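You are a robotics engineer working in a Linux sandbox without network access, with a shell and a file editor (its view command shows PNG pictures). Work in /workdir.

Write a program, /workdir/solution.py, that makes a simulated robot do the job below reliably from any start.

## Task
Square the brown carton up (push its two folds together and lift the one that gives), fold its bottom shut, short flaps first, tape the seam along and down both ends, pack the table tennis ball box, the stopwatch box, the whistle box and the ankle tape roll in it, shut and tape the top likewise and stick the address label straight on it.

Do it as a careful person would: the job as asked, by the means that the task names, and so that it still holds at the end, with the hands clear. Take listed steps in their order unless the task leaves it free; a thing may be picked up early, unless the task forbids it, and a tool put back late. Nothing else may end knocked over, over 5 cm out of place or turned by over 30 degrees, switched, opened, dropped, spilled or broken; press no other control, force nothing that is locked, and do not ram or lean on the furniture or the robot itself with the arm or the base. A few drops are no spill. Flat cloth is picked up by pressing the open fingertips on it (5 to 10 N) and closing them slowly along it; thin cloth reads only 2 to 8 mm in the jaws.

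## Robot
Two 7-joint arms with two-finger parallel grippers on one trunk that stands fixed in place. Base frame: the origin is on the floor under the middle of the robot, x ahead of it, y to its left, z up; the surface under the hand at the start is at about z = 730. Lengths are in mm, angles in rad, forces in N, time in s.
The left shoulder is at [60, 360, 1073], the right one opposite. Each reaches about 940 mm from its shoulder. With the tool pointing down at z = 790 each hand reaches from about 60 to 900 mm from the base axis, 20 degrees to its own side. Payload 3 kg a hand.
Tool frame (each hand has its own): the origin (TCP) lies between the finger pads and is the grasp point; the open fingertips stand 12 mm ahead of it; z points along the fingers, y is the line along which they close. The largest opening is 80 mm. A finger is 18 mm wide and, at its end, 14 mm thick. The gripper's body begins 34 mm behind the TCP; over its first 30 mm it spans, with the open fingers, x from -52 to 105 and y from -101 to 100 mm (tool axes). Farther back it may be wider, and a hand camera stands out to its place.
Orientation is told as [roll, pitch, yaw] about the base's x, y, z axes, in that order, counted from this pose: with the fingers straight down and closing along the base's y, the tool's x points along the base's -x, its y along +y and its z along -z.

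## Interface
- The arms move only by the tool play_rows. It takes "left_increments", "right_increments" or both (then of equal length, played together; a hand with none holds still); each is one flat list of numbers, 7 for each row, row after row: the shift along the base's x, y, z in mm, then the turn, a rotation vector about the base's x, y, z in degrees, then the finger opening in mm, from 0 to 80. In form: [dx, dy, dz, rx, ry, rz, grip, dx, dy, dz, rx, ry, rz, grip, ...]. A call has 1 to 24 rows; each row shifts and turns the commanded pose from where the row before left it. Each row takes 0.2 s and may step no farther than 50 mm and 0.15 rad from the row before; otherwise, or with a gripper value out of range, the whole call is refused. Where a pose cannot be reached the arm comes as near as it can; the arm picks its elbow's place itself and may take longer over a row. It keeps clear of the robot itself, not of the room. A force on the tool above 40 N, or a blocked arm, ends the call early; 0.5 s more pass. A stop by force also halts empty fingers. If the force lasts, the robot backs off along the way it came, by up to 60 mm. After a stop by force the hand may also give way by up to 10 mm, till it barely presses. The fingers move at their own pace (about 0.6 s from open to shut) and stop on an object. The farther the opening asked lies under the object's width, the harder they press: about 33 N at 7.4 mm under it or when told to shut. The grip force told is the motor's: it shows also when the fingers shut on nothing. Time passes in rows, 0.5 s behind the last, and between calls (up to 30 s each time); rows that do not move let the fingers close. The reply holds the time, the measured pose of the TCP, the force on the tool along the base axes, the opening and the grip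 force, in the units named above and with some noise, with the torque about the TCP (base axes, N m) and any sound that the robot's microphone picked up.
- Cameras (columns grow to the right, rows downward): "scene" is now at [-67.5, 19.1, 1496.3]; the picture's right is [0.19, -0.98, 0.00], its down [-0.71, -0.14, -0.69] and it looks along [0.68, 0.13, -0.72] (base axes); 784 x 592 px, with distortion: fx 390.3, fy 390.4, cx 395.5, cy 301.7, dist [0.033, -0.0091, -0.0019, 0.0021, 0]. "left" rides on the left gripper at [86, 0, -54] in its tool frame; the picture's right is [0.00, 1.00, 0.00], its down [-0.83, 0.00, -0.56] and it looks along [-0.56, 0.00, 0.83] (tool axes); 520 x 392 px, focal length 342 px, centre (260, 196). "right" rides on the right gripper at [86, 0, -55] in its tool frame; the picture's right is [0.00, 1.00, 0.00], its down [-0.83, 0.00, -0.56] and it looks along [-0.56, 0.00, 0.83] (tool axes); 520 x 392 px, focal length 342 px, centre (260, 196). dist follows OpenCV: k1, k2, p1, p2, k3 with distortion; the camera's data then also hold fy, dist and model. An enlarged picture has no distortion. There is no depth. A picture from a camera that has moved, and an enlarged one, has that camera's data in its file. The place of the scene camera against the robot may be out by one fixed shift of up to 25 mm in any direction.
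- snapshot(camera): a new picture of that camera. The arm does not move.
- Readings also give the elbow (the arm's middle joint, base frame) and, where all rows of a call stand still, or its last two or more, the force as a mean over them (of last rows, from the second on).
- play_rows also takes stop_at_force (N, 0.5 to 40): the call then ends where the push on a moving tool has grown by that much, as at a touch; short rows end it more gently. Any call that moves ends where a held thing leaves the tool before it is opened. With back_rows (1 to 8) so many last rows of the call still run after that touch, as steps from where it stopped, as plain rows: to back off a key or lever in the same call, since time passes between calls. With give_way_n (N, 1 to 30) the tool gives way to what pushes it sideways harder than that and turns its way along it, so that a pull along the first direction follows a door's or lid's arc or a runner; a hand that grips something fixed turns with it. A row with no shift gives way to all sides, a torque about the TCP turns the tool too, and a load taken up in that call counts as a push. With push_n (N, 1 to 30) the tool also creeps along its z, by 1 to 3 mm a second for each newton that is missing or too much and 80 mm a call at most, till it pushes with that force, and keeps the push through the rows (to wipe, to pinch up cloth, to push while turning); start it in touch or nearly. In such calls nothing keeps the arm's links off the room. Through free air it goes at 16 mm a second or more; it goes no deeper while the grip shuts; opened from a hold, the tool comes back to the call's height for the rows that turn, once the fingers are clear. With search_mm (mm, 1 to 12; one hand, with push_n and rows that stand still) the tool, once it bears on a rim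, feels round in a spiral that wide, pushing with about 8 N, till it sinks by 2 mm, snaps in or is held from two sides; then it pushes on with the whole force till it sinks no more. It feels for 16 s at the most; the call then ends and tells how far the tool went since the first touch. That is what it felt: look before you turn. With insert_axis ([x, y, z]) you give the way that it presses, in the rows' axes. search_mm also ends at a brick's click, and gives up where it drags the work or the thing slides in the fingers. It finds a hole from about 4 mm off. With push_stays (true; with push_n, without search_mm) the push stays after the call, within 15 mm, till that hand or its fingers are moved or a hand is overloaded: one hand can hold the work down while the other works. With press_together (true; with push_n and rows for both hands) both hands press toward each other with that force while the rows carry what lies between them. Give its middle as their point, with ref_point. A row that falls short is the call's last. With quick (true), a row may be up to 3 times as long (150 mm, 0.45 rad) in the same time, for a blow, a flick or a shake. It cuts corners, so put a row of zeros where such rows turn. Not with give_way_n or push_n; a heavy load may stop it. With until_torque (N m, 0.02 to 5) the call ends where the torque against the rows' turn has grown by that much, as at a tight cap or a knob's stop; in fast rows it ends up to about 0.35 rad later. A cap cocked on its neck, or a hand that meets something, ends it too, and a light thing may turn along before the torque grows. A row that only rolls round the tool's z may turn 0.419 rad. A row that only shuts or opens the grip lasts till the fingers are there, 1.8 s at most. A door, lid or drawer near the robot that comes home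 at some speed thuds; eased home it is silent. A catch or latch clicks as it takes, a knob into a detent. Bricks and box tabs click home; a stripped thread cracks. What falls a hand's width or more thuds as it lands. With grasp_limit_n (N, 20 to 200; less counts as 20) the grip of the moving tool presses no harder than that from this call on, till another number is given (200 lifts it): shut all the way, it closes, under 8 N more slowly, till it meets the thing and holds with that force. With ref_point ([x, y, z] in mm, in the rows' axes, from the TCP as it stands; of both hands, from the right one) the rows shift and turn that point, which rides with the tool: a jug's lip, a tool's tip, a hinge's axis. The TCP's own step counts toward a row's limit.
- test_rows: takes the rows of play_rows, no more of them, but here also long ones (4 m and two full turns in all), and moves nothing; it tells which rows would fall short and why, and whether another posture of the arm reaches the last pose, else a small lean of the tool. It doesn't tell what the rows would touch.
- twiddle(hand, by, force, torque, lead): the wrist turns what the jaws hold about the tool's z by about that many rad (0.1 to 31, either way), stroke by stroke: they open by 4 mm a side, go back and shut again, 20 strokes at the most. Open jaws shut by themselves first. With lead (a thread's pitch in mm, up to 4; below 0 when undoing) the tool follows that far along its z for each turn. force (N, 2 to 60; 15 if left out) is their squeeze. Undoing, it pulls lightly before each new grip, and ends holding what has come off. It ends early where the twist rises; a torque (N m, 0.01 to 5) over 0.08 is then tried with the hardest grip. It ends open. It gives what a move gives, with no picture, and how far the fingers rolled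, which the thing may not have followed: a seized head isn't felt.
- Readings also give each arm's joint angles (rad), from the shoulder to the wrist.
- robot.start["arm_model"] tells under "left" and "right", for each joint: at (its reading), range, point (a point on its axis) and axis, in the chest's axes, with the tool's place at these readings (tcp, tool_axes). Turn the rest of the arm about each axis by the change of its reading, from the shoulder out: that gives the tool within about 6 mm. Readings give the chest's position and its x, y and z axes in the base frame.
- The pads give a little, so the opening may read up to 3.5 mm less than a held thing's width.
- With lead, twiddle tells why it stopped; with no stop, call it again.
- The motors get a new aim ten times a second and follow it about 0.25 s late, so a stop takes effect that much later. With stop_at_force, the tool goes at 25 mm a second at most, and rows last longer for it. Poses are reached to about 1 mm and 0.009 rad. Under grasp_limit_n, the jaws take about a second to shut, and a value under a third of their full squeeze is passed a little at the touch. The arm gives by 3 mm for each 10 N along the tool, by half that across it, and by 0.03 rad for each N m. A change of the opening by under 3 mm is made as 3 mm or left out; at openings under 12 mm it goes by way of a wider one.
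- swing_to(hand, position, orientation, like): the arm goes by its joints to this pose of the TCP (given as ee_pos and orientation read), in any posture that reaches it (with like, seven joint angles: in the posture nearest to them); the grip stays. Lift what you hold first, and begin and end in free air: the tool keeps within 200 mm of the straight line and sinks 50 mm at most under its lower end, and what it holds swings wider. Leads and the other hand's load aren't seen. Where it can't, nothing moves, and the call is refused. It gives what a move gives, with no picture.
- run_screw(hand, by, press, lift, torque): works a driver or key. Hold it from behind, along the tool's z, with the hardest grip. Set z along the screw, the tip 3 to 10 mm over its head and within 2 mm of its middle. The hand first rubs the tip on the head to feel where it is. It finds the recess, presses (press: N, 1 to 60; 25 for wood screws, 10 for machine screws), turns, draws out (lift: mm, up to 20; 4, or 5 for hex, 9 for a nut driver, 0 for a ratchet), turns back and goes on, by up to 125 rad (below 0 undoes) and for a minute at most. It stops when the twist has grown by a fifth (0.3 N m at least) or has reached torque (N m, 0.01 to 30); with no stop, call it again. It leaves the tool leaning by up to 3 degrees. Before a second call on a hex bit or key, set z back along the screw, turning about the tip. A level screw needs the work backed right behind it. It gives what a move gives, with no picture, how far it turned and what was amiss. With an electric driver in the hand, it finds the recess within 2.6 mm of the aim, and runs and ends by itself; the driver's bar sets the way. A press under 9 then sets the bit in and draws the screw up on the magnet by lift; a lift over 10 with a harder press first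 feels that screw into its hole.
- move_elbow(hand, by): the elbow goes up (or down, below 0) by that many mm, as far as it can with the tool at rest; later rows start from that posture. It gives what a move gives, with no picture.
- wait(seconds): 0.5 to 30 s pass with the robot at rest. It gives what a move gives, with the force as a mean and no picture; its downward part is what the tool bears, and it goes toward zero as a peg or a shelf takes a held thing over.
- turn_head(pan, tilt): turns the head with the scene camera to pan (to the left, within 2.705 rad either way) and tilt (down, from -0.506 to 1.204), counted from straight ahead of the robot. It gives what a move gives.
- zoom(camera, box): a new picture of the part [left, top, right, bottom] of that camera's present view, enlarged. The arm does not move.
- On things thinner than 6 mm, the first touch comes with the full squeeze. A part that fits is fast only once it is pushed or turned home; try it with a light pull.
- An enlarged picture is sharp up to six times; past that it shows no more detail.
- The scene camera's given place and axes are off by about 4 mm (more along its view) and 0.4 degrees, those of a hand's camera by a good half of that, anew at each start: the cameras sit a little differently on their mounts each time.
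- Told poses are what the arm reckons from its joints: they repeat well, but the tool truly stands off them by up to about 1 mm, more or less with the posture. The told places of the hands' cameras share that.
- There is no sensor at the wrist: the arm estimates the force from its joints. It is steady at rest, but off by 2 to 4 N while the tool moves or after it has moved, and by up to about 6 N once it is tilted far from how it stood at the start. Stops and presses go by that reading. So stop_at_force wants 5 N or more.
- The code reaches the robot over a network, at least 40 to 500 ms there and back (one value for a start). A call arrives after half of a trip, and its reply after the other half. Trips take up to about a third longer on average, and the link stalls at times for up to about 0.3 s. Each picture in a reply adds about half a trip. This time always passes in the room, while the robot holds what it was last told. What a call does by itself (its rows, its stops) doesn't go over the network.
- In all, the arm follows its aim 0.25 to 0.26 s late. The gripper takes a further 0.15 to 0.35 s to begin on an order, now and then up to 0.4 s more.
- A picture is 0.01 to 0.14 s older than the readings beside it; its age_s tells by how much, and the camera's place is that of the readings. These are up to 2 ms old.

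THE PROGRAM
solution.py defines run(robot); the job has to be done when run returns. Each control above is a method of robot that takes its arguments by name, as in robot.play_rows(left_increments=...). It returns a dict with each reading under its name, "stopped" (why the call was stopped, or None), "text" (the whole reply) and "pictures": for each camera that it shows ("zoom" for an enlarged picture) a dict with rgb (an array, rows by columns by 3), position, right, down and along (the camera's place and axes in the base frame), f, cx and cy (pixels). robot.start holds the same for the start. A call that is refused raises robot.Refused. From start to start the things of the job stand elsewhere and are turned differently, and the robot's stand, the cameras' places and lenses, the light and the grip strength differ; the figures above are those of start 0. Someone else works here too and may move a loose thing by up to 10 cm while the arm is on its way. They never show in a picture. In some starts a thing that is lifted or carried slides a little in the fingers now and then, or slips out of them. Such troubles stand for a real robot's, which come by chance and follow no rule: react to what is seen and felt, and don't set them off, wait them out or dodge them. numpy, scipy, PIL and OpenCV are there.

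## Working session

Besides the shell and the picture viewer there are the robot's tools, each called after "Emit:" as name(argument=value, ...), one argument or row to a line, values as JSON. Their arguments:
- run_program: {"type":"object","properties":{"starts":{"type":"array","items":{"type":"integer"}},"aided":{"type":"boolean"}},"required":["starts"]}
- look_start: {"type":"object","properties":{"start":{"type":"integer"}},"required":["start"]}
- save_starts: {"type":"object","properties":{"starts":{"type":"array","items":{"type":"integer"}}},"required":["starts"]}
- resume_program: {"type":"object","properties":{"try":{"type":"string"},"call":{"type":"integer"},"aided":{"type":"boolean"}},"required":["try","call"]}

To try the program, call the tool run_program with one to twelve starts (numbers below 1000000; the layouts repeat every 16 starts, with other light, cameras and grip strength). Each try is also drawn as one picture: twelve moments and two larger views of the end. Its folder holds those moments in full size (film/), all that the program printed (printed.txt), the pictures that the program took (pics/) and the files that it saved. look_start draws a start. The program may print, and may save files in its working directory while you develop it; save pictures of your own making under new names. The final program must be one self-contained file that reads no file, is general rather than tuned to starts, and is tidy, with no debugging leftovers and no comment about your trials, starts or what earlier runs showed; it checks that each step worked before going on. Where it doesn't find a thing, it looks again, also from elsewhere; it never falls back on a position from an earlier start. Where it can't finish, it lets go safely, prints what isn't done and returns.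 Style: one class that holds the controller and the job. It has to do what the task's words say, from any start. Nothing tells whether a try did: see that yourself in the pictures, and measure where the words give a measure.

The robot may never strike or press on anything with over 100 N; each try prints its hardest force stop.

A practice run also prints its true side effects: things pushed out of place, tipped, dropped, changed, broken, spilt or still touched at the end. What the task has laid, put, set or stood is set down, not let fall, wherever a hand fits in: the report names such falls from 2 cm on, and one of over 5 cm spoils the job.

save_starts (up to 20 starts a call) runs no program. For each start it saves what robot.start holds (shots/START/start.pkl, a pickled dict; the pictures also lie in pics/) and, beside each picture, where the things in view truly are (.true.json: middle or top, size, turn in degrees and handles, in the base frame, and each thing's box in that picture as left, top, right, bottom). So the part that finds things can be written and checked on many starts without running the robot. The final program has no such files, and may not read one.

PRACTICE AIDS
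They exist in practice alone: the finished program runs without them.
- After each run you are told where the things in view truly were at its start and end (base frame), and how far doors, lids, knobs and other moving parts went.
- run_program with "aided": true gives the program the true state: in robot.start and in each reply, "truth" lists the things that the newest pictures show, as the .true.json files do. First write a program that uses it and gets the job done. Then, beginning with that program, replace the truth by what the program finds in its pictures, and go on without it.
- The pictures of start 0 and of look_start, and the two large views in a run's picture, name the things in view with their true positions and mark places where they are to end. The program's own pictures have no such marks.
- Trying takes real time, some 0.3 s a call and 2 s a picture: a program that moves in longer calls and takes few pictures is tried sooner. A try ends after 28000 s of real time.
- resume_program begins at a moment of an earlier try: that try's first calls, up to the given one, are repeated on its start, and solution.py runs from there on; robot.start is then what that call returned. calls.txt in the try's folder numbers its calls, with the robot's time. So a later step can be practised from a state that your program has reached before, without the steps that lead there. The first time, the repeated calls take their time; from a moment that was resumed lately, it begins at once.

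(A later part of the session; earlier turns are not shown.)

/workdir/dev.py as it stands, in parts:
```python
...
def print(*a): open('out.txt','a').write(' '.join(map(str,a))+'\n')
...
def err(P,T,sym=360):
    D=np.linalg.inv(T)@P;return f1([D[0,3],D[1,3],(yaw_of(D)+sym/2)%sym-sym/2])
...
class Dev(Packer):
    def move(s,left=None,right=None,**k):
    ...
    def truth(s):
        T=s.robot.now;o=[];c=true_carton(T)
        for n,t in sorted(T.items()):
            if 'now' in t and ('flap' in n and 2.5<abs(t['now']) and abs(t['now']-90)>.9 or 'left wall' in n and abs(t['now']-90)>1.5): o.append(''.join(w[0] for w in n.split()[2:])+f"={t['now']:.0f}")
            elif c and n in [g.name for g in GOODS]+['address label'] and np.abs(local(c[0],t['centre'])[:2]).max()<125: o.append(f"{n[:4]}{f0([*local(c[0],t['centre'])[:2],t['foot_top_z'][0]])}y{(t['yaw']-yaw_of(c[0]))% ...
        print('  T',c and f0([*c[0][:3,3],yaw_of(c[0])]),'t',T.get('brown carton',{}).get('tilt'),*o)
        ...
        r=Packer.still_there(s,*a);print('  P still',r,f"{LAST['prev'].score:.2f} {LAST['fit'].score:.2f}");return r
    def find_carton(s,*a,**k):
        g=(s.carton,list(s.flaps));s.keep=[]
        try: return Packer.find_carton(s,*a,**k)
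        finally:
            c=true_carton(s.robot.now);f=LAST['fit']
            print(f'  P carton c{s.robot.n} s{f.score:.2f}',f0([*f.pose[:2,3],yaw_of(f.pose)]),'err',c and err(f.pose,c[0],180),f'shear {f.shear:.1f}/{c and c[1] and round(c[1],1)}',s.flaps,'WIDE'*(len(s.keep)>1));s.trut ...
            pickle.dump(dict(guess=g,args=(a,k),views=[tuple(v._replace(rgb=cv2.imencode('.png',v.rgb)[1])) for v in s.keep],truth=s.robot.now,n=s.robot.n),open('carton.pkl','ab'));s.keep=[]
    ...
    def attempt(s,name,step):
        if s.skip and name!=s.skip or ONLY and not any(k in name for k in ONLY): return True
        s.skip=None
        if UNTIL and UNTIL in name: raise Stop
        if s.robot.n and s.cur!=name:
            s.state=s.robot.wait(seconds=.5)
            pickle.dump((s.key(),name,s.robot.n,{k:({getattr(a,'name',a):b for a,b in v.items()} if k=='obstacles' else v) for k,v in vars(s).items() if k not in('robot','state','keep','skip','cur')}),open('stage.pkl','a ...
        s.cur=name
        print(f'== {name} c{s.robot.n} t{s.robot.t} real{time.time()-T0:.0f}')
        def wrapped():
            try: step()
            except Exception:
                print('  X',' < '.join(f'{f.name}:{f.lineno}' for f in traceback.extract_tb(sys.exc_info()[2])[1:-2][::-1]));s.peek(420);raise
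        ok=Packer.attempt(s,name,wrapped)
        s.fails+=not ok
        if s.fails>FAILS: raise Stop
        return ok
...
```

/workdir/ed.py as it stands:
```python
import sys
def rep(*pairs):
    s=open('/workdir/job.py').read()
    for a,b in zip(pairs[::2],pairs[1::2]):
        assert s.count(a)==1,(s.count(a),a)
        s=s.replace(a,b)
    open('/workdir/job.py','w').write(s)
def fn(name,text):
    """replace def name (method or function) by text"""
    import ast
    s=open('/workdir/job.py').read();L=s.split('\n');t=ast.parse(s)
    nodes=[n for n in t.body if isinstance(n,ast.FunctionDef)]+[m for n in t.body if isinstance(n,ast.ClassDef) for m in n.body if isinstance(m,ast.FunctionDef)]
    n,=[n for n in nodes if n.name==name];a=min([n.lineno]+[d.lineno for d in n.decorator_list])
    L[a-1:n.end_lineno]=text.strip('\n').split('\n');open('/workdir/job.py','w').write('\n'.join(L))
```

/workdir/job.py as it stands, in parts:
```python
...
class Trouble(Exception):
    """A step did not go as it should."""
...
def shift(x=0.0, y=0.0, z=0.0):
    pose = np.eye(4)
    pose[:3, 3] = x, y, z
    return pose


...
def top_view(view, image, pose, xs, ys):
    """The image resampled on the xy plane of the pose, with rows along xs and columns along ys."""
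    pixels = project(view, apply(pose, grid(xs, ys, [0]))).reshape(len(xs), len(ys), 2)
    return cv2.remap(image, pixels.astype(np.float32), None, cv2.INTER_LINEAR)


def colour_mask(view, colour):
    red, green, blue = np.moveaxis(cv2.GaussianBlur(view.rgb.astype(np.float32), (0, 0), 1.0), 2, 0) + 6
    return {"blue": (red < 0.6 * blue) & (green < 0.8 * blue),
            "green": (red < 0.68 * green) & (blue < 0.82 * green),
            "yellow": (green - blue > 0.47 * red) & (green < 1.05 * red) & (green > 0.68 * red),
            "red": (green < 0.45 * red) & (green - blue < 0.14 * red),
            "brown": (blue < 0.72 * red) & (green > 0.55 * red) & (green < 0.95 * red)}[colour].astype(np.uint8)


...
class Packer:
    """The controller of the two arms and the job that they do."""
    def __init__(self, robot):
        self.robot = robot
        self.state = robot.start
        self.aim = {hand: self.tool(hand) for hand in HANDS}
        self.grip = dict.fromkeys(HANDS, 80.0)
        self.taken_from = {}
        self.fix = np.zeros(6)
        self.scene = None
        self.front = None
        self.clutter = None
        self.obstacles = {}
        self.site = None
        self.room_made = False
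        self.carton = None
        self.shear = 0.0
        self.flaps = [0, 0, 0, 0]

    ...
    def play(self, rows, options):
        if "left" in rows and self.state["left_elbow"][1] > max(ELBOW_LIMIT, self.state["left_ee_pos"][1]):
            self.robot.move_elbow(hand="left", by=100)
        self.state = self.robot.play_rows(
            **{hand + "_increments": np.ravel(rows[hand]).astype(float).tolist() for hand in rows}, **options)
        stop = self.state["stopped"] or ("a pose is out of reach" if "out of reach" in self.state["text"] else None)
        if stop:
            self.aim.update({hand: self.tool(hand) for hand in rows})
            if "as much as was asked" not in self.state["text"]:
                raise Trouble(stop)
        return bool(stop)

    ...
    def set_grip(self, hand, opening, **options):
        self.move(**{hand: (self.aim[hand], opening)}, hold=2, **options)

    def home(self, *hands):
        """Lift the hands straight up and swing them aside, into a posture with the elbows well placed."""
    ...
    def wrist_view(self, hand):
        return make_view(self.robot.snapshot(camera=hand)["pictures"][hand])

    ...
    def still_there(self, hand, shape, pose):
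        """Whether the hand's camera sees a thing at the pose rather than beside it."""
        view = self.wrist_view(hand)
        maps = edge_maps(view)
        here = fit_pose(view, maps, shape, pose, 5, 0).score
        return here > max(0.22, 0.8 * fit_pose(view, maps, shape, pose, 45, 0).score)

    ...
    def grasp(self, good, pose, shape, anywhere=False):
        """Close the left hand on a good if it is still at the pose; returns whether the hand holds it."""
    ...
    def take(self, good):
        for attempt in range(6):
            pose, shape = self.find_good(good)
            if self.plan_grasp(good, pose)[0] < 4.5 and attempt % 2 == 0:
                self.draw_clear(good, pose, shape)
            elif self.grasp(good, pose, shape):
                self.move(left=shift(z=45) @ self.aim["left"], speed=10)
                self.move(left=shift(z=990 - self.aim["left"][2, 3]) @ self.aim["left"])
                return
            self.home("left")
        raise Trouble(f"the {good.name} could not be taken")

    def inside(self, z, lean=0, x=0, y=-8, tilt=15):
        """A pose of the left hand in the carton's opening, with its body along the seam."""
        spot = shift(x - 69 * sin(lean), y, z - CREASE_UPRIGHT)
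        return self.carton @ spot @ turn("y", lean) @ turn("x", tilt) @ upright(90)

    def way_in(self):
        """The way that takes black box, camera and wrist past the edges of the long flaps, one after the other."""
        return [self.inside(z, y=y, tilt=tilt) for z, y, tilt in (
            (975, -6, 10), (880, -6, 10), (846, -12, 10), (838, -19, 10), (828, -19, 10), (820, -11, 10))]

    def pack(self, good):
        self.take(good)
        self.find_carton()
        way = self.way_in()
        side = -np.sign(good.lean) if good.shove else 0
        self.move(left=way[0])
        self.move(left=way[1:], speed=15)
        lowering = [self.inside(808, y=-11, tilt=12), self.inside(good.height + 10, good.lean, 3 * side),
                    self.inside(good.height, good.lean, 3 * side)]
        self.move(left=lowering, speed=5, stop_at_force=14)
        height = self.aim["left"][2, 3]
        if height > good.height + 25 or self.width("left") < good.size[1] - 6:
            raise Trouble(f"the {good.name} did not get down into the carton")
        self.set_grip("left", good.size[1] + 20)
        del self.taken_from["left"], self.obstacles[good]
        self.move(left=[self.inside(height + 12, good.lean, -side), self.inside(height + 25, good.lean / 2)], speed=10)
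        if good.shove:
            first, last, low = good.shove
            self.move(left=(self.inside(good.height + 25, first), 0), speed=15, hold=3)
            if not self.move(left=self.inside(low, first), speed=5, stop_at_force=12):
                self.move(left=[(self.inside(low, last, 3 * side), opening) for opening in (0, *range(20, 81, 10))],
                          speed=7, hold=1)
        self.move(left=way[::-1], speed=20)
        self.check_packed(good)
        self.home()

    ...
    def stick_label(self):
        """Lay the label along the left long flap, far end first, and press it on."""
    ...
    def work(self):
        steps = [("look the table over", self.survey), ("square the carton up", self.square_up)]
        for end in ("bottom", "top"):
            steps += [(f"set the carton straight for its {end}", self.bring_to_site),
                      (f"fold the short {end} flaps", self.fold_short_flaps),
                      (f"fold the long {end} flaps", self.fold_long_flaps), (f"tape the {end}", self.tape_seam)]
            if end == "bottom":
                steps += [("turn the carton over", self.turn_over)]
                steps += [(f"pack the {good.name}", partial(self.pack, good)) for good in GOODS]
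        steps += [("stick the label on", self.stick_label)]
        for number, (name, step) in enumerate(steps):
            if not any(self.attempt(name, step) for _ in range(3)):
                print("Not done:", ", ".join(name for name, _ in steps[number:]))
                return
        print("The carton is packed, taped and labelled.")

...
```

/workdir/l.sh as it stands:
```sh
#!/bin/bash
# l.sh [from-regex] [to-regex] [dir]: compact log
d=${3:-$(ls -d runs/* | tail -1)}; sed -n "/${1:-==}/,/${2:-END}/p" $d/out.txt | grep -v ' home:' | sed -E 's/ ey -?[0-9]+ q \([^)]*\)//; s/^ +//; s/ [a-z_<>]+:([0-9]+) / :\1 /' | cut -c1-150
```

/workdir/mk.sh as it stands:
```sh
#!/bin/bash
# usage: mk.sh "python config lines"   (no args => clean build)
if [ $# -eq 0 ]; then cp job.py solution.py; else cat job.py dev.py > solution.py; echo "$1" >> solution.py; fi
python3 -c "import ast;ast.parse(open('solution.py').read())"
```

View /workdir/v/m.png

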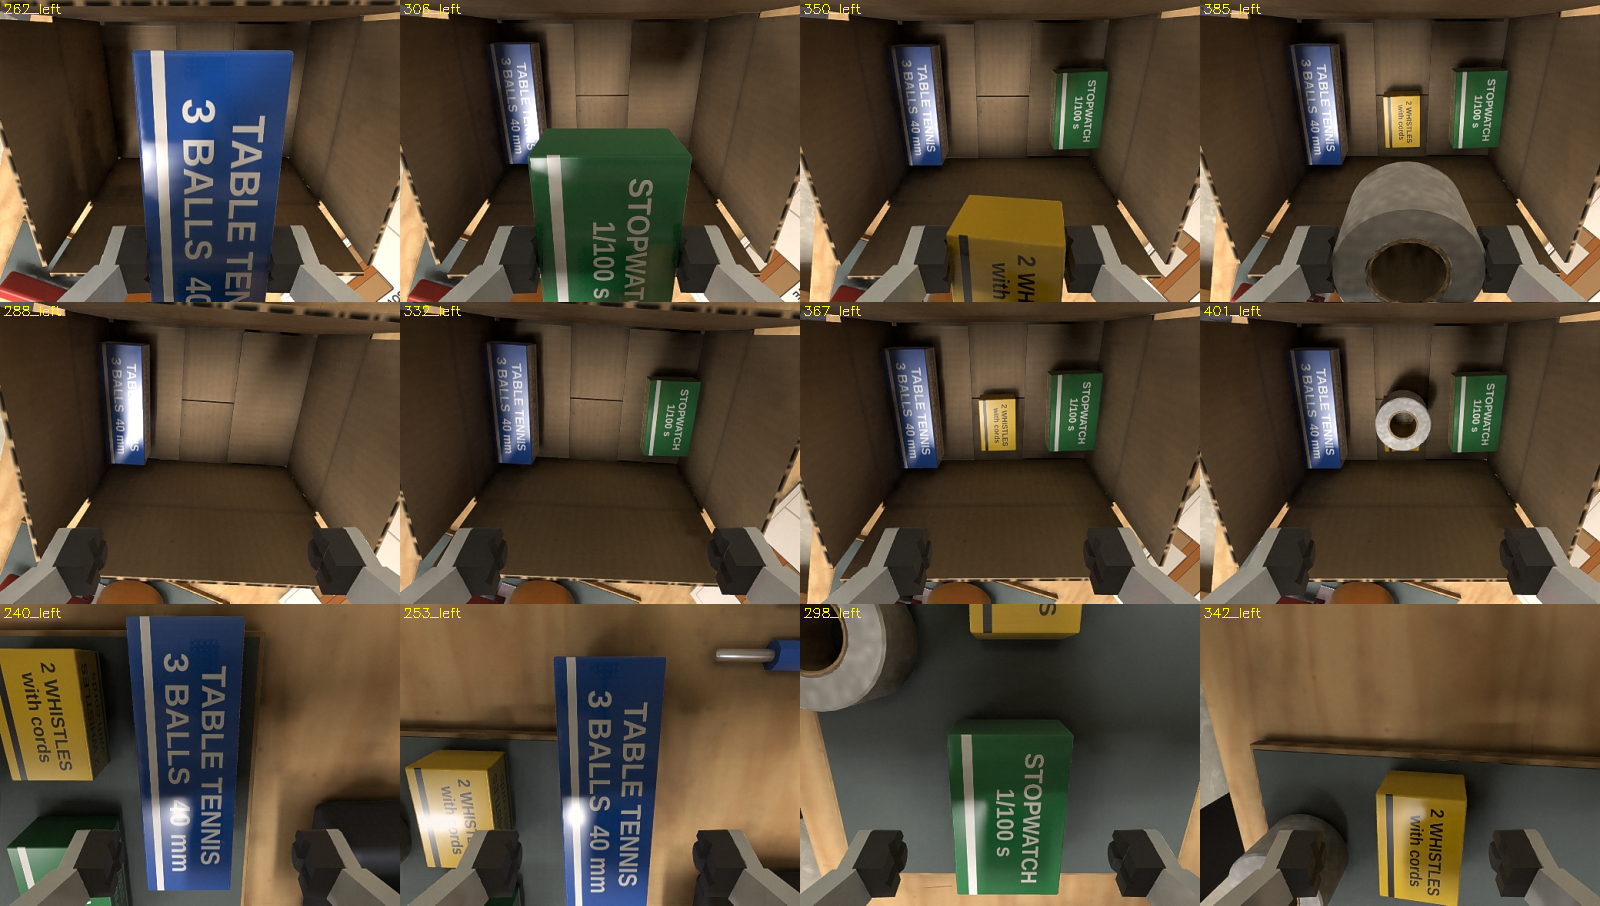

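```bash
cd /workdir && python3 - <<'E'
from ed import *
fn('pack','''
    def pack(self, good):
        if good not in self.lifted or self.packed_at(good) is None:
            self.home()
            self.take(good)
            self.set_down(good)
        for _ in range(3):
            x = self.packed_at(good)
            if x is None:
                raise Trouble(f"the {good.name} is not to be seen in the carton")
            if not good.shove or abs(x) - good.size[1] / 2 > 44:
                break
            self.home()
            self.find_carton()
            self.move(left=(self.way_in()[0], 0))
            self.enter()
            self.shove(good)
            self.move(left=self.way_in()[::-1], speed=20)
        self.home()
''')
fn('check_packed','''
    def enter(self):
        if self.move(left=self.way_in()[1:], speed=5, stop_at_force=14):
            raise Trouble("the hand does not get past the flaps")

    def set_down(self, good):
        self.find_carton()
        side = -np.sign(good.lean) if good.shove else 0
        self.move(left=self.way_in()[0])
        self.enter()
        lowering = [self.inside(808, y=-11, tilt=12), self.inside(good.height + 10, good.lean, 3 * side),
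                    self.inside(good.height, good.lean, 3 * side)]
        self.move(left=lowering, speed=5, stop_at_force=14)
        height = self.aim["left"][2, 3]
        if height > good.height + 25:
            self.move(left=self.way_in()[::-1], speed=15)
            raise Trouble(f"the {good.name} did not get down into the carton")
        self.set_grip("left", good.size[1] + 20)
        del self.taken_from["left"], self.obstacles[good]
        self.move(left=[self.inside(height + 12, good.lean, -side), self.inside(height + 25, good.lean / 2)], speed=10)
        if good.shove:
            self.shove(good)
        self.move(left=self.way_in()[::-1], speed=20)

    def shove(self, good):
        """Push a good toward the end of the carton by opening the fingers beside it."""
        first, last, low = good.shove
        self.move(left=(self.inside(good.height + 25, first), 0), speed=15, hold=3)
        if not self.move(left=self.inside(low, first), speed=5, stop_at_force=12):
            pose = self.inside(low, last, -3 * np.sign(good.lean))
            self.move(left=[(pose, opening) for opening in (0, *range(20, 81, 10))], speed=7, hold=1)

    def packed_at(self, good):
        """Look down into the carton: how far along the seam the good lies, or None if it is not there."""
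        self.move(left=(self.way_in()[0], 80))
        view = self.wrist_view("left")
        xs, ys = np.arange(-110, 111, 2.0), np.arange(-80, 81, 2.0)
        rows, _ = np.nonzero(top_view(view, colour_mask(view, good.colour), self.carton @ shift(z=-55), xs, ys))
        return np.percentile(xs[rows], (5, 95)).mean() if len(rows) > 120 else None
''')
rep('''            "red": (green''','''            "white": (np.minimum(red, blue) > 0.8 * np.maximum(red, green)) & (red > 80),
            "red": (green''',
'''        self.taken_from = {}
''','''        self.taken_from = {}
        self.lifted = set()
''',
'''            elif self.grasp(good, pose, shape):
''','''            elif self.grasp(good, pose, shape):
                self.lifted.add(good)
''',
'''            if "as much as was asked" not in''','''            if "left the tool" in stop:
                self.taken_from.clear()
            if "as much as was asked" not in''',
'here > max(0.22, 0.8 * fit','here > max(0.3, 0.95 * fit',
'if not any(self.attempt(name, step) for _ in range(3)):','if not any(self.attempt(name, step) for _ in range(4)):')
s=open('dev.py').read()
s=s.replace("    def find_carton(s,*a,**k):","    def packed_at(s,g):\n        r=Packer.packed_at(s,g);print('  P packed',r);s.truth();return r\n    def find_carton(s,*a,**k):")
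s=s.replace("if k=='obstacles' else v)","if k=='obstacles' else set() if k=='lifted' else v)")
s=s.replace("    def find_carton(s,*a,**k):","    def stick_label(s):\n        try: Packer.stick_label(s)\n        finally: print('  P label',round(LAST['fit'].score,2),err(LAST['fit'].pose,s.carton));s.truth()\n    def find_carton(s,*a,**k):")
open('dev.py','w').write(s)
E
grep -h "left the tool" runs/055_start22/out.txt | head -3
cat > s.sh <<'E'
#!/bin/bash
# summary of a run number: s.sh 043 [grep-regex] [width] [from-regex]
for d in runs/$1_*; do echo "## $d"; sed -n "/${4:-.}/,\$p" $d/out.txt | grep -E "${2:-^(  !|  ~|  X|Could|Not|The c|Trace|END|  taped 0|  P label|  P still F|.*WIDE)}" | grep -v -E "heard: (rip,? ?)+$|wrist leant on something, up to [0-9] N|gun moved \(-?[0-6],-?[0-6],[01]\)" | sed -E 's/ ey -?[0-9]+ q \([^)]*\)//; s/^ +//' | uniq | cut -c1-${3:-150}; done
E
./mk.sh "FAILS=3"
```

```text
  ! c171 stopped in row 1 (left hand): the held thing left the tool; cp is now the measured one
Could not pack the table tennis ball box: stopped in row 1 (left hand): the held thing left the tool; the commanded pose is now the measured one
```

Emit:
run_program(
  starts=[20,22,31,25],
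  aided=true,
)

```text
start 20: the program ran to its end; ended at 247 s after 152 calls; force stops 1, the hardest at 76 N; side effects: parcel right is still touched; picture: runs/059_start20/film.png
truly, at the start (base frame, mm): table tennis ball box middle [324.0, 408.0, 761.0], turned 85.0 degrees; brown carton inside top [365.0, 136.0, 813.0], turned -94.0 degrees; stopwatch box middle [408.0, 445.0, 755.0], turned 85.0 degrees; whistle box middle [393.0, 336.0, 754.0], turned 85.0 degrees; ankle tape roll middle [469.0, 359.0, 759.0], turned 85.0 degrees; address label middle [589.0, 260.0, 805.0], turned -70.0 degrees; gear board middle [399.0, 401.0, 735.0], turned 85.0 degrees; yellow plug middle [563.0, 514.0, 737.0], turned 90.0 degrees; blue plug middle [563.0, 486.0, 737.0], turned 90.0 degrees; yellow plug middle [563.0, 546.0, 737.0], turned 90.0 degrees; red plug middle [563.0, 574.0, 737.0], turned 90.0 degrees; blue plug middle [563.0, 454.0, 737.0], turned 90.0 degrees; red plug middle [563.0, 606.0, 737.0], turned 90.0 degrees; brown carton left top flap middle [499.0, 158.0, 738.0], turned to 0.0 degrees (shut 90.0, open 0.0); brown carton front top flap middle [501.0, 127.0, 732.0], turned to 0.0 degrees (shut 90.0, open 0.0); brown carton back top flap middle [491.0, -32.0, 741.0], turned to 0.0 degrees (shut 90.0, open 0.0)
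truly, at the end (base frame, mm): brown carton middle [251.0, -279.0, 901.0], turned 178.0 degrees; table tennis ball box middle [324.0, 408.0, 761.0], turned 85.0 degrees; stopwatch box middle [408.0, 445.0, 755.0], turned 85.0 degrees; whistle box middle [393.0, 336.0, 754.0], turned 85.0 degrees; ankle tape roll middle [469.0, 359.0, 759.0], turned 85.0 degrees; address label middle [589.0, 260.0, 805.0], turned -70.0 degrees; brown carton left wall middle [379.0, -285.0, 848.0], turned to 90.3 degrees (shut 90.0, open 0.0); brown carton left top flap middle [383.0, -198.0, 846.0], turned to -0.0 degrees (shut 90.0, open 0.0); brown carton front bottom flap middle [255.0, -356.0, 873.0], turned to 49.9 degrees (shut 90.0, open 0.0); red tape gun middle [555.0, -333.0, 827.0], turned -17.0 degrees; brown carton front top flap middle [255.0, -187.0, 898.0], turned to 0.8 degrees (shut 90.0, open 0.0); tape gun board middle [478.0, -341.0, 735.0], turned -86.0 degrees; brown carton back bottom flap middle [280.0, -364.0, 771.0], turned to 41.9 degrees (shut 90.0, open 0.0); gear board middle [399.0, 401.0, 735.0], turned 85.0 degrees; label feeder middle [613.0, 269.0, 767.0], turned -70.0 degrees; brown carton back wall middle [290.0, -284.0, 742.0], turned to 89.7 degrees (shut 90.0, open 0.0)
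truly, parts that move: brown carton left top flap turns from 90 (shut) to 0 (open) degrees: 0 at the start, 0 to 0 on the way, -0 at the end; brown carton front top flap turns from 90 (shut) to 0 (open) degrees: 0 at the start, -0.1 to 1.8 on the way, 0.8 at the end; brown carton back top flap turns from 90 (shut) to 0 (open) degrees: 0 at the start, 0 to 3.9 on the way, 1.6 at the end; brown carton left wall turns from 90 (shut) to 0 (open) degrees: 2 at the start, 2 to 135 on the way, 90.3 at the end; brown carton back wall turns from 90 (shut) to 0 (open) degrees: 178 at the start, 45 to 178 on the way, 89.7 at the end; brown carton left bottom flap turns from 90 (shut) to 0 (open) degrees: 0 at the start, 0 to 122.4 on the way, 86.8 at the end; brown carton front bottom flap turns from 90 (shut) to 0 (open) degrees: 0 at the start, -1.5 to 90.3 on the way, 49.9 at the end; brown carton back bottom flap turns from 90 (shut) to 0 (open) degrees: 0 at the start, -4.5 to 90.3 on the way, 41.9 at the end

start 22: the program ran to its end; ended at 531 s after 319 calls; force stops 0; side effects: none; picture: runs/059_start22/film.png
truly, at the start (base frame, mm): brown carton middle [555.0, 57.0, 732.0], turned -71.0 degrees; table tennis ball box middle [627.0, 344.0, 761.0], turned -99.0 degrees; brown carton inside top [512.0, 43.0, 813.0], turned -71.0 degrees; stopwatch box middle [541.0, 312.0, 755.0], turned -99.0 degrees; whistle box middle [563.0, 420.0, 754.0], turned -99.0 degrees; ankle tape roll middle [485.0, 402.0, 759.0], turned -99.0 degrees; address label middle [759.0, 338.0, 805.0], turned -110.0 degrees; brown carton back bottom flap middle [521.0, -124.0, 741.0], turned to 0.0 degrees (shut 90.0, open 0.0); brown carton front bottom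 flap middle [468.0, 27.0, 732.0], turned to 0.0 degrees (shut 90.0, open 0.0); gear board middle [553.0, 356.0, 735.0], turned -99.0 degrees; brown carton back wall middle [607.0, -94.0, 741.0], turned to 178.0 degrees (shut 90.0, open 0.0); brown carton left bottom flap middle [462.0, 57.0, 738.0], turned to 0.0 degrees (shut 90.0, open 0.0); brown carton left wall middle [545.0, 86.0, 738.0], turned to 2.0 degrees (shut 90.0, open 0.0); brown carton back top flap middle [694.0, -64.0, 741.0], turned to 0.0 degrees (shut 90.0, open 0.0); blue plug middle [713.0, 504.0, 737.0], turned 90.0 degrees; blue plug middle [713.0, 536.0, 737.0], turned 90.0 degrees
truly, at the end (base frame, mm): brown carton middle [558.0, 45.0, 782.0], turned 14.0 degrees; table tennis ball box middle [495.0, -59.0, 758.0], turned -77.0 degrees; stopwatch box middle [660.0, -22.0, 752.0], turned -73.0 degrees; whistle box middle [578.0, -52.0, 748.0], turned -74.0 degrees; ankle tape roll middle [485.0, 402.0, 759.0], turned -99.0 degrees; address label middle [759.0, 338.0, 805.0], turned -110.0 degrees; brown carton back top flap middle [599.0, -115.0, 874.0], turned to -1.5 degrees (shut 90.0, open 0.0); brown carton left top flap middle [469.0, -63.0, 870.0], turned to -1.4 degrees (shut 90.0, open 0.0); gear board middle [553.0, 356.0, 735.0], turned -99.0 degrees; red tape gun middle [613.0, -327.0, 769.0], turned 6.0 degrees; brown carton front top flap middle [558.0, 46.0, 874.0], turned to -1.5 degrees (shut 90.0, open 0.0); tape gun board middle [622.0, -332.0, 735.0], turned -84.0 degrees; brown carton back wall middle [599.0, -114.0, 782.0], turned to 90.0 degrees (shut 90.0, open 0.0); brown carton left wall middle [470.0, -62.0, 782.0], turned to 90.0 degrees (shut 90.0, open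 0.0); brown carton left bottom flap middle [509.0, -52.0, 736.0], turned to 89.8 degrees (shut 90.0, open 0.0)
truly, parts that move: brown carton back bottom flap turns from 90 (shut) to 0 (open) degrees: 0 at the start, -5.3 to 90.3 on the way, 90.1 at the end; brown carton front bottom flap turns from 90 (shut) to 0 (open) degrees: 0 at the start, -1.5 to 90.3 on the way, 90.1 at the end; brown carton back wall turns from 90 (shut) to 0 (open) degrees: 178 at the start, 45 to 178 on the way, 90 at the end; brown carton left bottom flap turns from 90 (shut) to 0 (open) degrees: 0 at the start, 0 to 121.7 on the way, 89.8 at the end; brown carton left wall turns from 90 (shut) to 0 (open) degrees: 2 at the start, 2 to 135 on the way, 90 at the end; brown carton back top flap turns from 90 (shut) to 0 (open) degrees: 0 at the start, -10.1 to 4.6 on the way, -1.5 at the end; brown carton front top flap turns from 90 (shut) to 0 (open) degrees: 0 at the start, -2.4 to 1.7 on the way, -1.5 at the end; brown carton left top flap turns from 90 (shut) to 0 (open) degrees: 0 at the start, -1.5 to 0 on the way, -1.4 at the end

start 31: the program ran to its end; ended at 580 s after 321 calls; force stops 0; side effects: none; picture: runs/059_start31/film.png
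truly, at the start (base frame, mm): table tennis ball box middle [465.0, 288.0, 761.0], turned -90.0 degrees; brown carton inside top [414.0, 56.0, 813.0], turned -90.0 degrees; stopwatch box middle [385.0, 243.0, 755.0], turned -90.0 degrees; whistle box middle [390.0, 353.0, 754.0], turned -90.0 degrees; ankle tape roll middle [316.0, 322.0, 759.0], turned -90.0 degrees; address label middle [608.0, 295.0, 805.0], turned -75.0 degrees; brown carton back wall middle [458.0, -104.0, 741.0], turned to 178.0 degrees (shut 90.0, open 0.0); brown carton back top flap middle [549.0, -104.0, 741.0], turned to 0.0 degrees (shut 90.0, open 0.0); brown carton back bottom flap middle [367.0, -104.0, 741.0], turned to 0.0 degrees (shut 90.0, open 0.0); brown carton left wall middle [458.0, 86.0, 738.0], turned to 2.0 degrees (shut 90.0, open 0.0); brown carton front top flap middle [550.0, 55.0, 732.0], turned to 0.0 degrees (shut 90.0, open 0.0); blue plug middle [563.0, 454.0, 737.0], turned 90.0 degrees; blue plug middle [563.0, 486.0, 737.0], turned 90.0 degrees; brown carton left top flap middle [546.0, 86.0, 738.0], turned to 0.0 degrees (shut 90.0, open 0.0); yellow plug middle [563.0, 514.0, 737.0], turned 90.0 degrees; brown carton front bottom flap middle [367.0, 56.0, 732.0], turned to 0.0 degrees (shut 90.0, open 0.0)
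truly, at the end (base frame, mm): brown carton middle [528.0, 41.0, 782.0], turned 20.0 degrees; table tennis ball box middle [474.0, -68.0, 758.0], turned -73.0 degrees; stopwatch box middle [636.0, -19.0, 752.0], turned -68.0 degrees; whistle box middle [561.0, -61.0, 748.0], turned -69.0 degrees; ankle tape roll middle [316.0, 344.0, 759.0], turned -90.0 degrees; address label middle [608.0, 295.0, 805.0], turned -75.0 degrees; gear board middle [390.0, 310.0, 735.0], turned -90.0 degrees; red tape gun middle [464.0, -320.0, 769.0], turned 4.0 degrees; brown carton back top flap middle [582.0, -114.0, 874.0], turned to -1.5 degrees (shut 90.0, open 0.0); brown carton left top flap middle [448.0, -74.0, 870.0], turned to -1.4 degrees (shut 90.0, open 0.0); tape gun board middle [477.0, -317.0, 735.0], turned -89.0 degrees; blue plug middle [563.0, 454.0, 737.0], turned 90.0 degrees; brown carton back wall middle [582.0, -113.0, 782.0], turned to 89.9 degrees (shut 90.0, open 0.0); brown carton front top flap middle [527.0, 42.0, 874.0], turned to -1.5 degrees (shut 90.0, open 0.0); label feeder middle [633.0, 302.0, 767.0], turned -75.0 degrees; brown carton left wall middle [449.0, -74.0, 782.0], turned to 90.1 degrees (shut 90.0, open 0.0)
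truly, parts that move: brown carton back wall turns from 90 (shut) to 0 (open) degrees: 178 at the start, 45 to 178 on the way, 89.9 at the end; brown carton back top flap turns from 90 (shut) to 0 (open) degrees: 0 at the start, -10.2 to 4 on the way, -1.5 at the end; brown carton back bottom flap turns from 90 (shut) to 0 (open) degrees: 0 at the start, -4.6 to 90.3 on the way, 90.1 at the end; brown carton left wall turns from 90 (shut) to 0 (open) degrees: 2 at the start, 2 to 135 on the way, 90.1 at the end; brown carton front top flap turns from 90 (shut) to 0 (open) degrees: 0 at the start, -2.5 to 1.8 on the way, -1.5 at the end; brown carton left top flap turns from 90 (shut) to 0 (open) degrees: 0 at the start, -1.5 to 0 on the way, -1.4 at the end; brown carton front bottom flap turns from 90 (shut) to 0 (open) degrees: 0 at the start, -1.4 to 90.3 on the way, 90.1 at the end; brown carton left bottom flap turns from 90 (shut) to 0 (open) degrees: 0 at the start, 0 to 124.3 on the way, 89.8 at the end

start 25: the program ran to its end; ended at 669 s after 307 calls; force stops 1, the hardest at 40 N; side effects: none; picture: runs/059_start25/film.png
truly, at the start (base frame, mm): brown carton middle [555.0, -15.0, 732.0], turned -71.0 degrees; table tennis ball box middle [618.0, 254.0, 761.0], turned -91.0 degrees; brown carton inside top [513.0, -30.0, 813.0], turned -71.0 degrees; stopwatch box middle [537.0, 211.0, 755.0], turned -91.0 degrees; whistle box middle [544.0, 321.0, 754.0], turned -91.0 degrees; ankle tape roll middle [469.0, 292.0, 759.0], turned -91.0 degrees; address label middle [716.0, 197.0, 805.0], turned -89.0 degrees; brown carton back wall middle [608.0, -166.0, 741.0], turned to 178.0 degrees (shut 90.0, open 0.0);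 brown carton back bottom flap middle [522.0, -196.0, 741.0], turned to 0.0 degrees (shut 90.0, open 0.0); gear board middle [543.0, 256.0, 735.0], turned -91.0 degrees; brown carton left wall middle [545.0, 14.0, 738.0], turned to 2.0 degrees (shut 90.0, open 0.0); brown carton back top flap middle [694.0, -135.0, 741.0], turned to 0.0 degrees (shut 90.0, open 0.0); brown carton front bottom flap middle [469.0, -45.0, 732.0], turned to 0.0 degrees (shut 90.0, open 0.0); brown carton left bottom flap middle [463.0, -15.0, 738.0], turned to 0.0 degrees (shut 90.0, open 0.0); brown carton front top flap middle [641.0, 16.0, 732.0], turned to 0.0 degrees (shut 90.0, open 0.0); brown carton left top flap middle [628.0, 43.0, 738.0], turned to 0.0 degrees (shut 90.0, open 0.0)
truly, at the end (base frame, mm): brown carton middle [552.0, 43.0, 782.0], turned 16.0 degrees; table tennis ball box middle [491.0, -63.0, 758.0], turned -73.0 degrees; stopwatch box middle [656.0, -23.0, 752.0], turned -72.0 degrees; whistle box middle [586.0, -60.0, 748.0], turned -73.0 degrees; ankle tape roll middle [469.0, 292.0, 759.0], turned -91.0 degrees; address label middle [716.0, 197.0, 805.0], turned -89.0 degrees; brown carton back top flap middle [596.0, -116.0, 874.0], turned to -1.5 degrees (shut 90.0, open 0.0); brown carton left top flap middle [466.0, -67.0, 870.0], turned to -1.4 degrees (shut 90.0, open 0.0); gear board middle [543.0, 256.0, 735.0], turned -91.0 degrees; brown carton front top flap middle [552.0, 44.0, 874.0], turned to -1.5 degrees (shut 90.0, open 0.0); red tape gun middle [625.0, -407.0, 769.0], turned -4.0 degrees; brown carton back wall middle [596.0, -115.0, 782.0], turned to 89.6 degrees (shut 90.0, open 0.0); tape gun board middle [628.0, -411.0, 735.0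], turned -94.0 degrees; brown carton left wall middle [467.0, -66.0, 782.0], turned to 90.4 degrees (shut 90.0, open 0.0); blue plug middle [713.0, 404.0, 737.0], turned 90.0 degrees; brown carton left bottom flap middle [506.0, -56.0, 736.0], turned to 89.8 degrees (shut 90.0, open 0.0)
truly, parts that move: brown carton back wall turns from 90 (shut) to 0 (open) degrees: 178 at the start, 45 to 178 on the way, 89.6 at the end; brown carton back bottom flap turns from 90 (shut) to 0 (open) degrees: 0 at the start, -4.3 to 90.3 on the way, 90.1 at the end; brown carton left wall turns from 90 (shut) to 0 (open) degrees: 2 at the start, 2 to 135 on the way, 90.4 at the end; brown carton back top flap turns from 90 (shut) to 0 (open) degrees: 0 at the start, -10.1 to 5 on the way, -1.5 at the end; brown carton front bottom flap turns from 90 (shut) to 0 (open) degrees: 0 at the start, -0.9 to 90.3 on the way, 90.1 at the end; brown carton left bottom flap turns from 90 (shut) to 0 (open) degrees: 0 at the start, 0 to 121.3 on the way, 89.8 at the end; brown carton front top flap turns from 90 (shut) to 0 (open) degrees: 0 at the start, -2.6 to 1.8 on the way, -1.5 at the end; brown carton left top flap turns from 90 (shut) to 0 (open) degrees: 0 at the start, -1.5 to 0 on the way, -1.4 at the end
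```

```bash
cd /workdir && ./s.sh 059
```

```text
## runs/059_start20
X 
Could not tape the bottom: the tape does not take hold
! c132 stopped in row 4 (right hand): passed its limit at 76 N (the readings are from after the stop); cp is now the measured one
Could not take the hands away: stopped in row 4 (right hand): the force on the tool passed its limit at 76 N (the readings are from after the stop); t
! c136 stopped (right hand): the held thing left the tool; cp is now the measured one
Could not take the hands away: stopped (right hand): the held thing left the tool; the commanded pose is now the measured one
X find_gun:613 < take_gun:904 < tape_seam:950
Could not tape the bottom: the tape gun is not to be seen
X find_gun:613 < take_gun:904 < tape_seam:950
Could not tape the bottom: the tape gun is not to be seen
X find_gun:613 < take_gun:904 < tape_seam:950
Could not tape the bottom: the tape gun is not to be seen
END t246.8 real336
## runs/059_start22
! c131 heard: snap
~ c168 table tennis ball box moved (-10,36,0) t 0
P still False 0.47 0.52
~ c180 table tennis ball box moved (-2,-8,0) t 0
! c180 stopped in row 5 (left hand): the held thing left the tool; cp is now the measured one
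X move:1270 < take:1069 < pack:1088
Could not pack the table tennis ball box: stopped in row 5 (left hand): the held thing left the tool; the commanded pose is now the measured one
P still False 0.60 0.68
P still False 0.60 0.70
P still False 0.61 0.68
~ c275 whistle box moved (-3,0,1) t 1
! c282 the left wrist leant on something, up to 10 N
! c283 the left wrist leant on something, up to 11 N
X 
Could not pack the whistle box: the whistle box is not to be seen in the carton
X find_good:630 < take:1064 < pack:1088
Could not pack the whistle box: the whistle box is not to be seen
X find_good:630 < take:1064 < pack:1088
Could not pack the whistle box: the whistle box is not to be seen
END t531.2 real574
## runs/059_start25
! c124 heard: rip, rip, rip | stopped in row 24 (right hand): passed its limit at 40 N (the readings are from after the stop); cp is now the measured 
X move:1270 < roll:935 < tape_seam:960
Could not tape the bottom: stopped in row 24 (right hand): the force on the tool passed its limit at 40 N (the readings are from after the stop); the 
! c129 heard: snap
~ c131 red tape gun moved (0,-1,5) t 5
~ c132 red tape gun moved (3,-1,-5) t 0
! c159 heard: snap
~ c200 table tennis ball box moved (5,42,0) t 0
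! c270 the left wrist leant on something, up to 12 N
! c271 the left wrist leant on something, up to 12 N
! c272 the left wrist leant on something, up to 11 N
X 
Could not pack the whistle box: the whistle box is not to be seen in the carton
X find_good:630 < take:1064 < pack:1088
Could not pack the whistle box: the whistle box is not to be seen
X find_good:630 < take:1064 < pack:1088
Could not pack the whistle box: the whistle box is not to be seen
END t669.0 real695
## runs/059_start31
~ c47 table tennis ball box moved (0,22,0) t 0
~ c47 stopwatch box moved (0,22,0) t 0
~ c47 whistle box moved (0,22,0) t 0
~ c47 ankle tape roll moved (0,22,0) t 0
~ c47 red tape gun moved (4,-14,0) t 0
~ c49 tape gun board moved (5,-13,0) t 0
~ c51 gear board moved (0,22,0) t 0
~ c145 red tape gun moved (-3,-7,0) t 0
! c145 stopped in row 4 (right hand): the held thing left the tool; cp is now the measured one
X move:1270 < home:519 < take_gun:913 < tape_seam:950
Could not tape the bottom: stopped in row 4 (right hand): the held thing left the tool; the commanded pose is now the measured one
! c175 heard: snap
! c287 left hand out of reach, approached as far as the arm can: row 4 (row 4: the arm would meet the robot's body; short by 7.0 mm and 0.07 rad) | th
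X move:1270 < grasp:1040 < take:1067 < pack:1088
Could not pack the ankle tape roll: stopped in row 4 (left hand): the arm was blocked (forearm on something outside); the commanded pose is now the me
! c291 the left forearm leant on something, up to 23 N
! c293 the left forearm leant on something, up to 39 N | stopped in row 2 (left hand): the arm was blocked (forearm on something outside); cp is now t
Could not take the hands away: stopped in row 2 (left hand): the arm was blocked (forearm on something outside); the commanded pose is now the measure
! c295 the left forearm leant on something, up to 31 N
! c297 the left forearm leant on something, up to 44 N | stopped in row 2 (left hand): the arm was blocked (forearm on something outside); cp is now t
Could not take the hands away: stopped in row 2 (left hand): the arm was blocked (forearm on something outside); the commanded pose is now the measure
! c299 the left forearm leant on something, up to 68 N | stopped in row 2 (left hand): the arm was blocked; cp is now the measured one
X move:1270 < home:519 < pack:1087
Could not pack the ankle tape roll: stopped in row 2 (left hand): the arm was blocked; the commanded pose is now the measured one
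! c303 the left forearm leant on something, up to 45 N
! c305 the left forearm leant on something, up to 45 N | stopped in row 2 (left hand): the arm was blocked (forearm on something outside); cp is now t
Could not take the hands away: stopped in row 2 (left hand): the arm was blocked (forearm on something outside); the commanded pose is now the measure
! c307 the left forearm leant on something, up to 35 N
! c309 the left forearm leant on something, up to 45 N | stopped in row 2 (left hand): the arm was blocked (forearm on something outside); cp is now t
Could not take the hands away: stopped in row 2 (left hand): the arm was blocked (forearm on something outside); the commanded pose is now the measure
! c311 the left forearm leant on something, up to 41 N | stopped in row 2 (left hand): the arm was blocked (forearm on something outside); cp is now t
X move:1270 < home:519 < pack:1087
Could not pack the ankle tape roll: stopped in row 2 (left hand): the arm was blocked (forearm on something outside); the commanded pose is now the me
! c315 the left forearm leant on something, up to 25 N
! c317 the left forearm leant on something, up to 40 N | stopped in row 2 (left hand): the arm was blocked; cp is now the measured one
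Could not take the hands away: stopped in row 2 (left hand): the arm was blocked; the commanded pose is now the measured one
! c319 the left forearm leant on something, up to 28 N
! c321 the left forearm leant on something, up to 35 N | stopped in row 2 (left hand): the arm was blocked (forearm on something outside); cp is now t
Could not take the hands away: stopped in row 2 (left hand): the arm was blocked (forearm on something outside); the commanded pose is now the measure
END t579.6 real604
```

```bash
cd /workdir && ./l.sh "== tape the bottom" "Could not tape" runs/059_start20 | tail -16 | cut -c1-110; echo; ./l.sh "== tape the bottom" "== turn" runs/059_start25 | grep -E "^(R :9[4-6]|G|T|!|P c)" | cut -c1-110; echo; sed -n '/== pack the ankle/,/c293/p' runs/059_start31/out.txt | cut -c1-200; echo; ./l.sh "== tape the bottom" "== turn" runs/059_start31 | grep -E "^(R :9[4-6]|G|T|taped)" | cut -c1-110
```

```text
Could not tape the bottom: the tape does not take hold
== tape the bottom c136 t234.7 real312
P tape gun None s0.49 err 
X :613 < take_gun:904 < tape_seam:950
T (270,-282,948,-2) t 167 bbf=42 fbf=50 lbf=87
Could not tape the bottom: the tape gun is not to be seen
== tape the bottom c142 t240.7 real322
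P tape gun None s0.49 err 
X :613 < take_gun:904 < tape_seam:950
T (248,-361,948,-2) t 166 bbf=42 fbf=50 lbf=87
Could not tape the bottom: the tape gun is not to be seen
== tape the bottom c147 t243.8 real329
P tape gun None s0.49 err 
X :613 < take_gun:904 < tape_seam:950
T (248,-361,948,-2) t 166 bbf=42 fbf=50 lbf=87
Could not tape the bottom: the tape gun is not to be seen

P carton c112 s0.50 (587,-46,24) err (-0.4,-0.3,-0.4) shear 0.0/0.7 [64, 64, 40, 44] 
T (588,-45,908,24) t 90 bbf=44 fbf=41 rbf=87
R :954 c115 (722,13,1131) e (-0.7,-0.3,0.4) F (-3,-2,-4) w 22.0 Tq[-0.12, 0.11, -0.39]
R :955 c116 (696,2,1048) e (-0.7,-0.2,-0.1) F (-1,-1,-5) w 22.0 Tq[0.21, 0.37, -0.24]
! c117 heard: rip
R :940 c117 (689,-1,1049) e (-0.2,0.7,1.3) F (1,1,-5) w 22.0 Tq[0.35, -0.3, -0.3]
! c118 heard: rip, rip, rip
R :957 c118 (635,-25,1110) e (0.1,-0.0,3.8) F (-1,2,4) w 22.0 Tq[0.05, 0.13, -0.08]
! c124 heard: rip, rip, rip | stopped in row 24 (right hand): passed its limit at 40 N (the readings are from 
R :960 c124 (476,-95,1106) e (0.0,0.0,0.0) F (-3,0,2) w 22.0 Tq[-0.06, 0.1, -0.37]
T (588,-46,908,23) t 90
G gun in hand (1,0,-0) (1,1,0) ff 42.0
! c129 heard: snap
P carton c144 s0.35 (579,-26,23) err (-0.4,-0.4,0.5) shear 0.0/-0.9 [64, 64, 40, 44] 
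T (579,-26,908,23) t 90
R :954 c147 (713,32,1130) e (-0.8,-0.2,0.2) F (-2,0,-3) w 22.0 Tq[-0.1, 0.21, -0.08]
R :955 c148 (688,21,1048) e (-0.9,-0.9,-0.1) F (-2,0,-4) w 22.0 Tq[0.03, 0.28, -0.23]
R :940 c149 (680,18,1049) e (0.0,-0.1,0.8) F (2,2,-6) w 22.0 Tq[0.46, -0.08, -0.09]
! c150 heard: rip
R :940 c150 (679,18,1049) e (0.9,0.2,0.9) F (4,2,-5) w 22.0 Tq[0.45, -0.32, 0.0]
! c151 heard: rip, rip, rip
R :957 c151 (626,-6,1109) e (-0.8,-0.9,3.5) F (-0,2,5) w 22.0 Tq[0.05, 0.1, -0.12]
! c156 heard: rip, rip, rip
! c157 heard: rip, rip
R :960 c157 (342,-128,1019) e (-1.2,0.7,0.5) F (-1,-1,-1) w 22.0 Tq[-0.19, 0.25, -0.18]
! c158 heard: rip, rip
R :962 c158 (325,-134,964) e (-5.3,-0.4,-0.2) F (-11,-5,-3) w 22.0 Tq[-0.48, 1.3, -0.04]
! c159 heard: snap
R :963 c159 (388,-107,1027) e (-2.8,0.4,0.9) F (-7,-4,-1) w 22.3 Tq[-0.66, 0.7, -0.19]
R :964 c160 (415,-96,1141) e (-1.0,0.6,0.5) F (-2,1,-4) w 22.0 Tq[-0.29, 0.14, -0.22]
R :967 c164 (559,-248,1141) e (-0.7,1.7,1.0) F (-1,-0,-3) w 22.0 Tq[-0.14, 0.12, -0.26]
P carton c172 s0.49 (582,-26,24) err (-0.2,-1.0,-0.1) shear 0.0/-0.2 [90, 90, 90, 90] 
T (582,-26,908,24) t 90

== pack the ankle tape roll c281 t537.0 real578
  P ankle tape roll (314,344,0) s0.71 err (-0.0,-1.9,-90.0) z740.0 t0
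  ! c287 left hand out of reach, approached as far as the arm can: row 4 (row 4: the arm would meet the robot's body; short by 7.0 mm and 0.07 rad) | the left forearm leant on som
    L grasp:1040 c287 (326,346,958) e (0.0,0.0,0.0) F (-1,-0,1) w 80.1 ey 508 q (0.6,-0.9,-0.5,3.0,-0.8,1.1,-1.0) 
  X move:1270 < grasp:1040 < take:1067 < pack:1088
  T (556,-36,829,20) t 90 stop(81,-12,737)y2t0 tabl(-88,-2,737)y-3t0 whis(-4,-25,734)y1t0
Could not pack the ankle tape roll: stopped in row 4 (left hand): the arm was blocked (forearm on something outside); the commanded pose is now the measured one
  ! c291 the left forearm leant on something, up to 23 N
    L let_go:553 c291 (326,347,958) e (-0.8,1.0,-0.2) F (-1,-1,1) w 80.1 ey 507 q (0.6,-0.9,-0.5,3.0,-0.8,1.1,-1.0) 
  ! c293 the left forearm leant on something, up to 39 N | stopped in row 2 (left hand): the arm was blocked (forearm on something outside); cp is now the measured one
== pack the ankle tape roll c297 t555.1 real589
  ! c299 the left forearm leant on something, up to 68 N | stopped in row 2 (left hand): the arm was blocked; cp is now the measured one
    L home:519 c299 (322,349,966) e (0.0,0.0,0.0) F (0,-0,0) w 80.1 ey 510 q (0.6,-0.9,-0.5,3.0,-0.8,1.1,-1.0) 
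  X move:1270 < home:519 < pack:1087
  T (556,-36,829,20) t 90 stop(81,-12,737)y2t0 tabl(-88,-2,737)y-3t0 whis(-4,-25,734)y1t0
Could not pack the ankle tape roll: stopped in row 2 (left hand): the arm was blocked; the commanded pose is now the measured one
  ! c303 the left forearm leant on something, up to 45 N
    L let_go:553 c303 (322,351,965) e (0.1,2.2,-1.2) F (-1,-1,1) w 80.1 ey 510 q (0.6,-0.9,-0.5,3.0,-0.8,1.1,-1.0) 
  ! c305 the left forearm leant on something, up to 45 N | stopped in row 2 (left hand): the arm was blocked (forearm on something outside); cp is now the measured one
    L home:519 c305 (320,352,968) e (0.0,0.0,0.0) F (-1,-1,1) w 80.1 ey 510 q (0.6,-0.9,-0.5,3.0,-0.8,1.1,-1.0) 
Could not take the hands away: stopped in row 2 (left hand): the arm was blocked (forearm on something outside); the commanded pose is now the measured one
  ! c307 the left forearm leant on something, up to 35 N
    L let_go:553 c307 (320,352,967) e (-0.2,0.0,-0.4) F (-1,-1,1) w 80.1 ey 510 q (0.6,-0.9,-0.5,3.0,-0.8,1.1,-1.0) 
  ! c309 the left forearm leant on something, up to 45 N | stopped in row 2 (left hand): the arm was blocked (forearm on something outside); cp is now the measured one
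    L home:519 c309 (319,352,969) e (0.0,0.0,0.0) F (-0,-1,1) w 80.1 ey 511 q (0.6,-0.9,-0.5,3.0,-0.8,1.1,-1.0) 
Could not take the hands away: stopped in row 2 (left hand): the arm was blocked (forearm on something outside); the commanded pose is now the measured one
== pack the ankle tape roll c309 t568.2 real597
  ! c311 the left forearm leant on something, up to 41 N | stopped in row 2 (left hand): the arm was blocked (forearm on something outside); cp is now the measured one
    L home:519 c311 (318,353,972) e (0.0,0.0,0.0) F (-0,-0,0) w 80.1 ey 511 q (0.6,-0.9,-0.5,3.0,-0.7,1.1,-1.0) 
  X move:1270 < home:519 < pack:1087
  T (556,-36,829,20) t 90 stop(81,-12,737)y2t0 tabl(-88,-2,737)y-3t0 whis(-4,-25,734)y1t0
Could not pack the ankle tape roll: stopped in row 2 (left hand): the arm was blocked (forearm on something outside); the commanded pose is now the measured one
  ! c315 the left forearm leant on something, up to 25 N
    L let_go:553 c315 (318,353,971) e (-0.4,0.3,-0.3) F (-0,-0,0) w 80.1 ey 511 q (0.6,-0.9,-0.5,3.0,-0.7,1.1,-1.0) 
  ! c317 the left forearm leant on something, up to 40 N | stopped in row 2 (left hand): the arm was blocked; cp is now the measured one
    L home:519 c317 (317,354,973) e (0.0,0.0,0.0) F (-1,0,-0) w 80.1 ey 511 q (0.6,-0.9,-0.5,3.0,-0.7,1.2,-1.0) 
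Could not take the hands away: stopped in row 2 (left hand): the arm was blocked; the commanded pose is now the measured one
  ! c319 the left forearm leant on something, up to 28 N
    L let_go:553 c319 (317,354,973) e (0.0,0.0,-0.1) F (-1,0,-0) w 80.1 ey 511 q (0.6,-0.9,-0.5,3.0,-0.7,1.2,-1.0) 
  ! c321 the left forearm leant on something, up to 35 N | stopped in row 2 (left hand): the arm was blocked (forearm on something outside); cp is now the measured one
    L home:519 c321 (316,354,977) e (0.0,0.0,0.0) F (-0,-1,1) w 80.1 ey 512 q (0.6,-0.9,-0.5,3.0,-0.7,1.2,-1.0) 
Could not take the hands away: stopped in row 2 (left hand): the arm was blocked (forearm on something outside); the commanded pose is now the measured one
STOP
END t579.6 real604

T (556,-24,908,29) t 90 bbf=44 fbf=42 rbf=87
T (556,-24,908,29) t 90 bbf=44 fbf=42 rbf=87
R :954 c162 (686,46,1130) e (-0.3,-0.3,0.0) F (-2,1,-4) w 22.1 Tq[-0.28, -0.06, -0.35]
R :955 c163 (661,32,1048) e (-0.5,-0.4,0.3) F (-3,2,-6) w 22.1 Tq[-0.14, -0.11, -0.16]
R :940 c164 (654,28,1049) e (0.6,-0.2,0.7) F (1,2,-6) w 22.1 Tq[0.25, -0.38, -0.15]
R :940 c165 (652,27,1049) e (0.5,0.2,0.8) F (0,2,-6) w 22.1 Tq[0.27, -0.5, -0.19]
R :957 c166 (603,1,1110) e (-0.0,0.8,4.3) F (-2,3,5) w 22.1 Tq[-0.26, -0.19, -0.4]
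R :960 c172 (330,-149,1020) e (-1.5,-0.8,0.8) F (-4,4,-2) w 22.1 Tq[-0.37, -0.16, -0.51]
R :962 c173 (317,-156,964) e (-2.8,-0.9,0.3) F (-8,-2,-5) w 22.9 Tq[-0.44, 0.78, -0.23]
R :963 c174 (376,-124,1028) e (-0.9,-0.5,1.3) F (-3,1,-7) w 22.9 Tq[-0.17, 0.0, -0.38]
R :964 c175 (399,-111,1141) e (-2.1,-0.9,0.6) F (-3,2,-6) w 22.1 Tq[-0.17, 0.1, -0.39]
R :967 c179 (559,-251,1140) e (-1.1,-1.0,0.1) F (-3,1,-7) w 22.1 Tq[-0.03, -0.09, -0.38]
T (556,-24,908,29) t 90
taped 1.0
taped 1.0
taped 1.0
```

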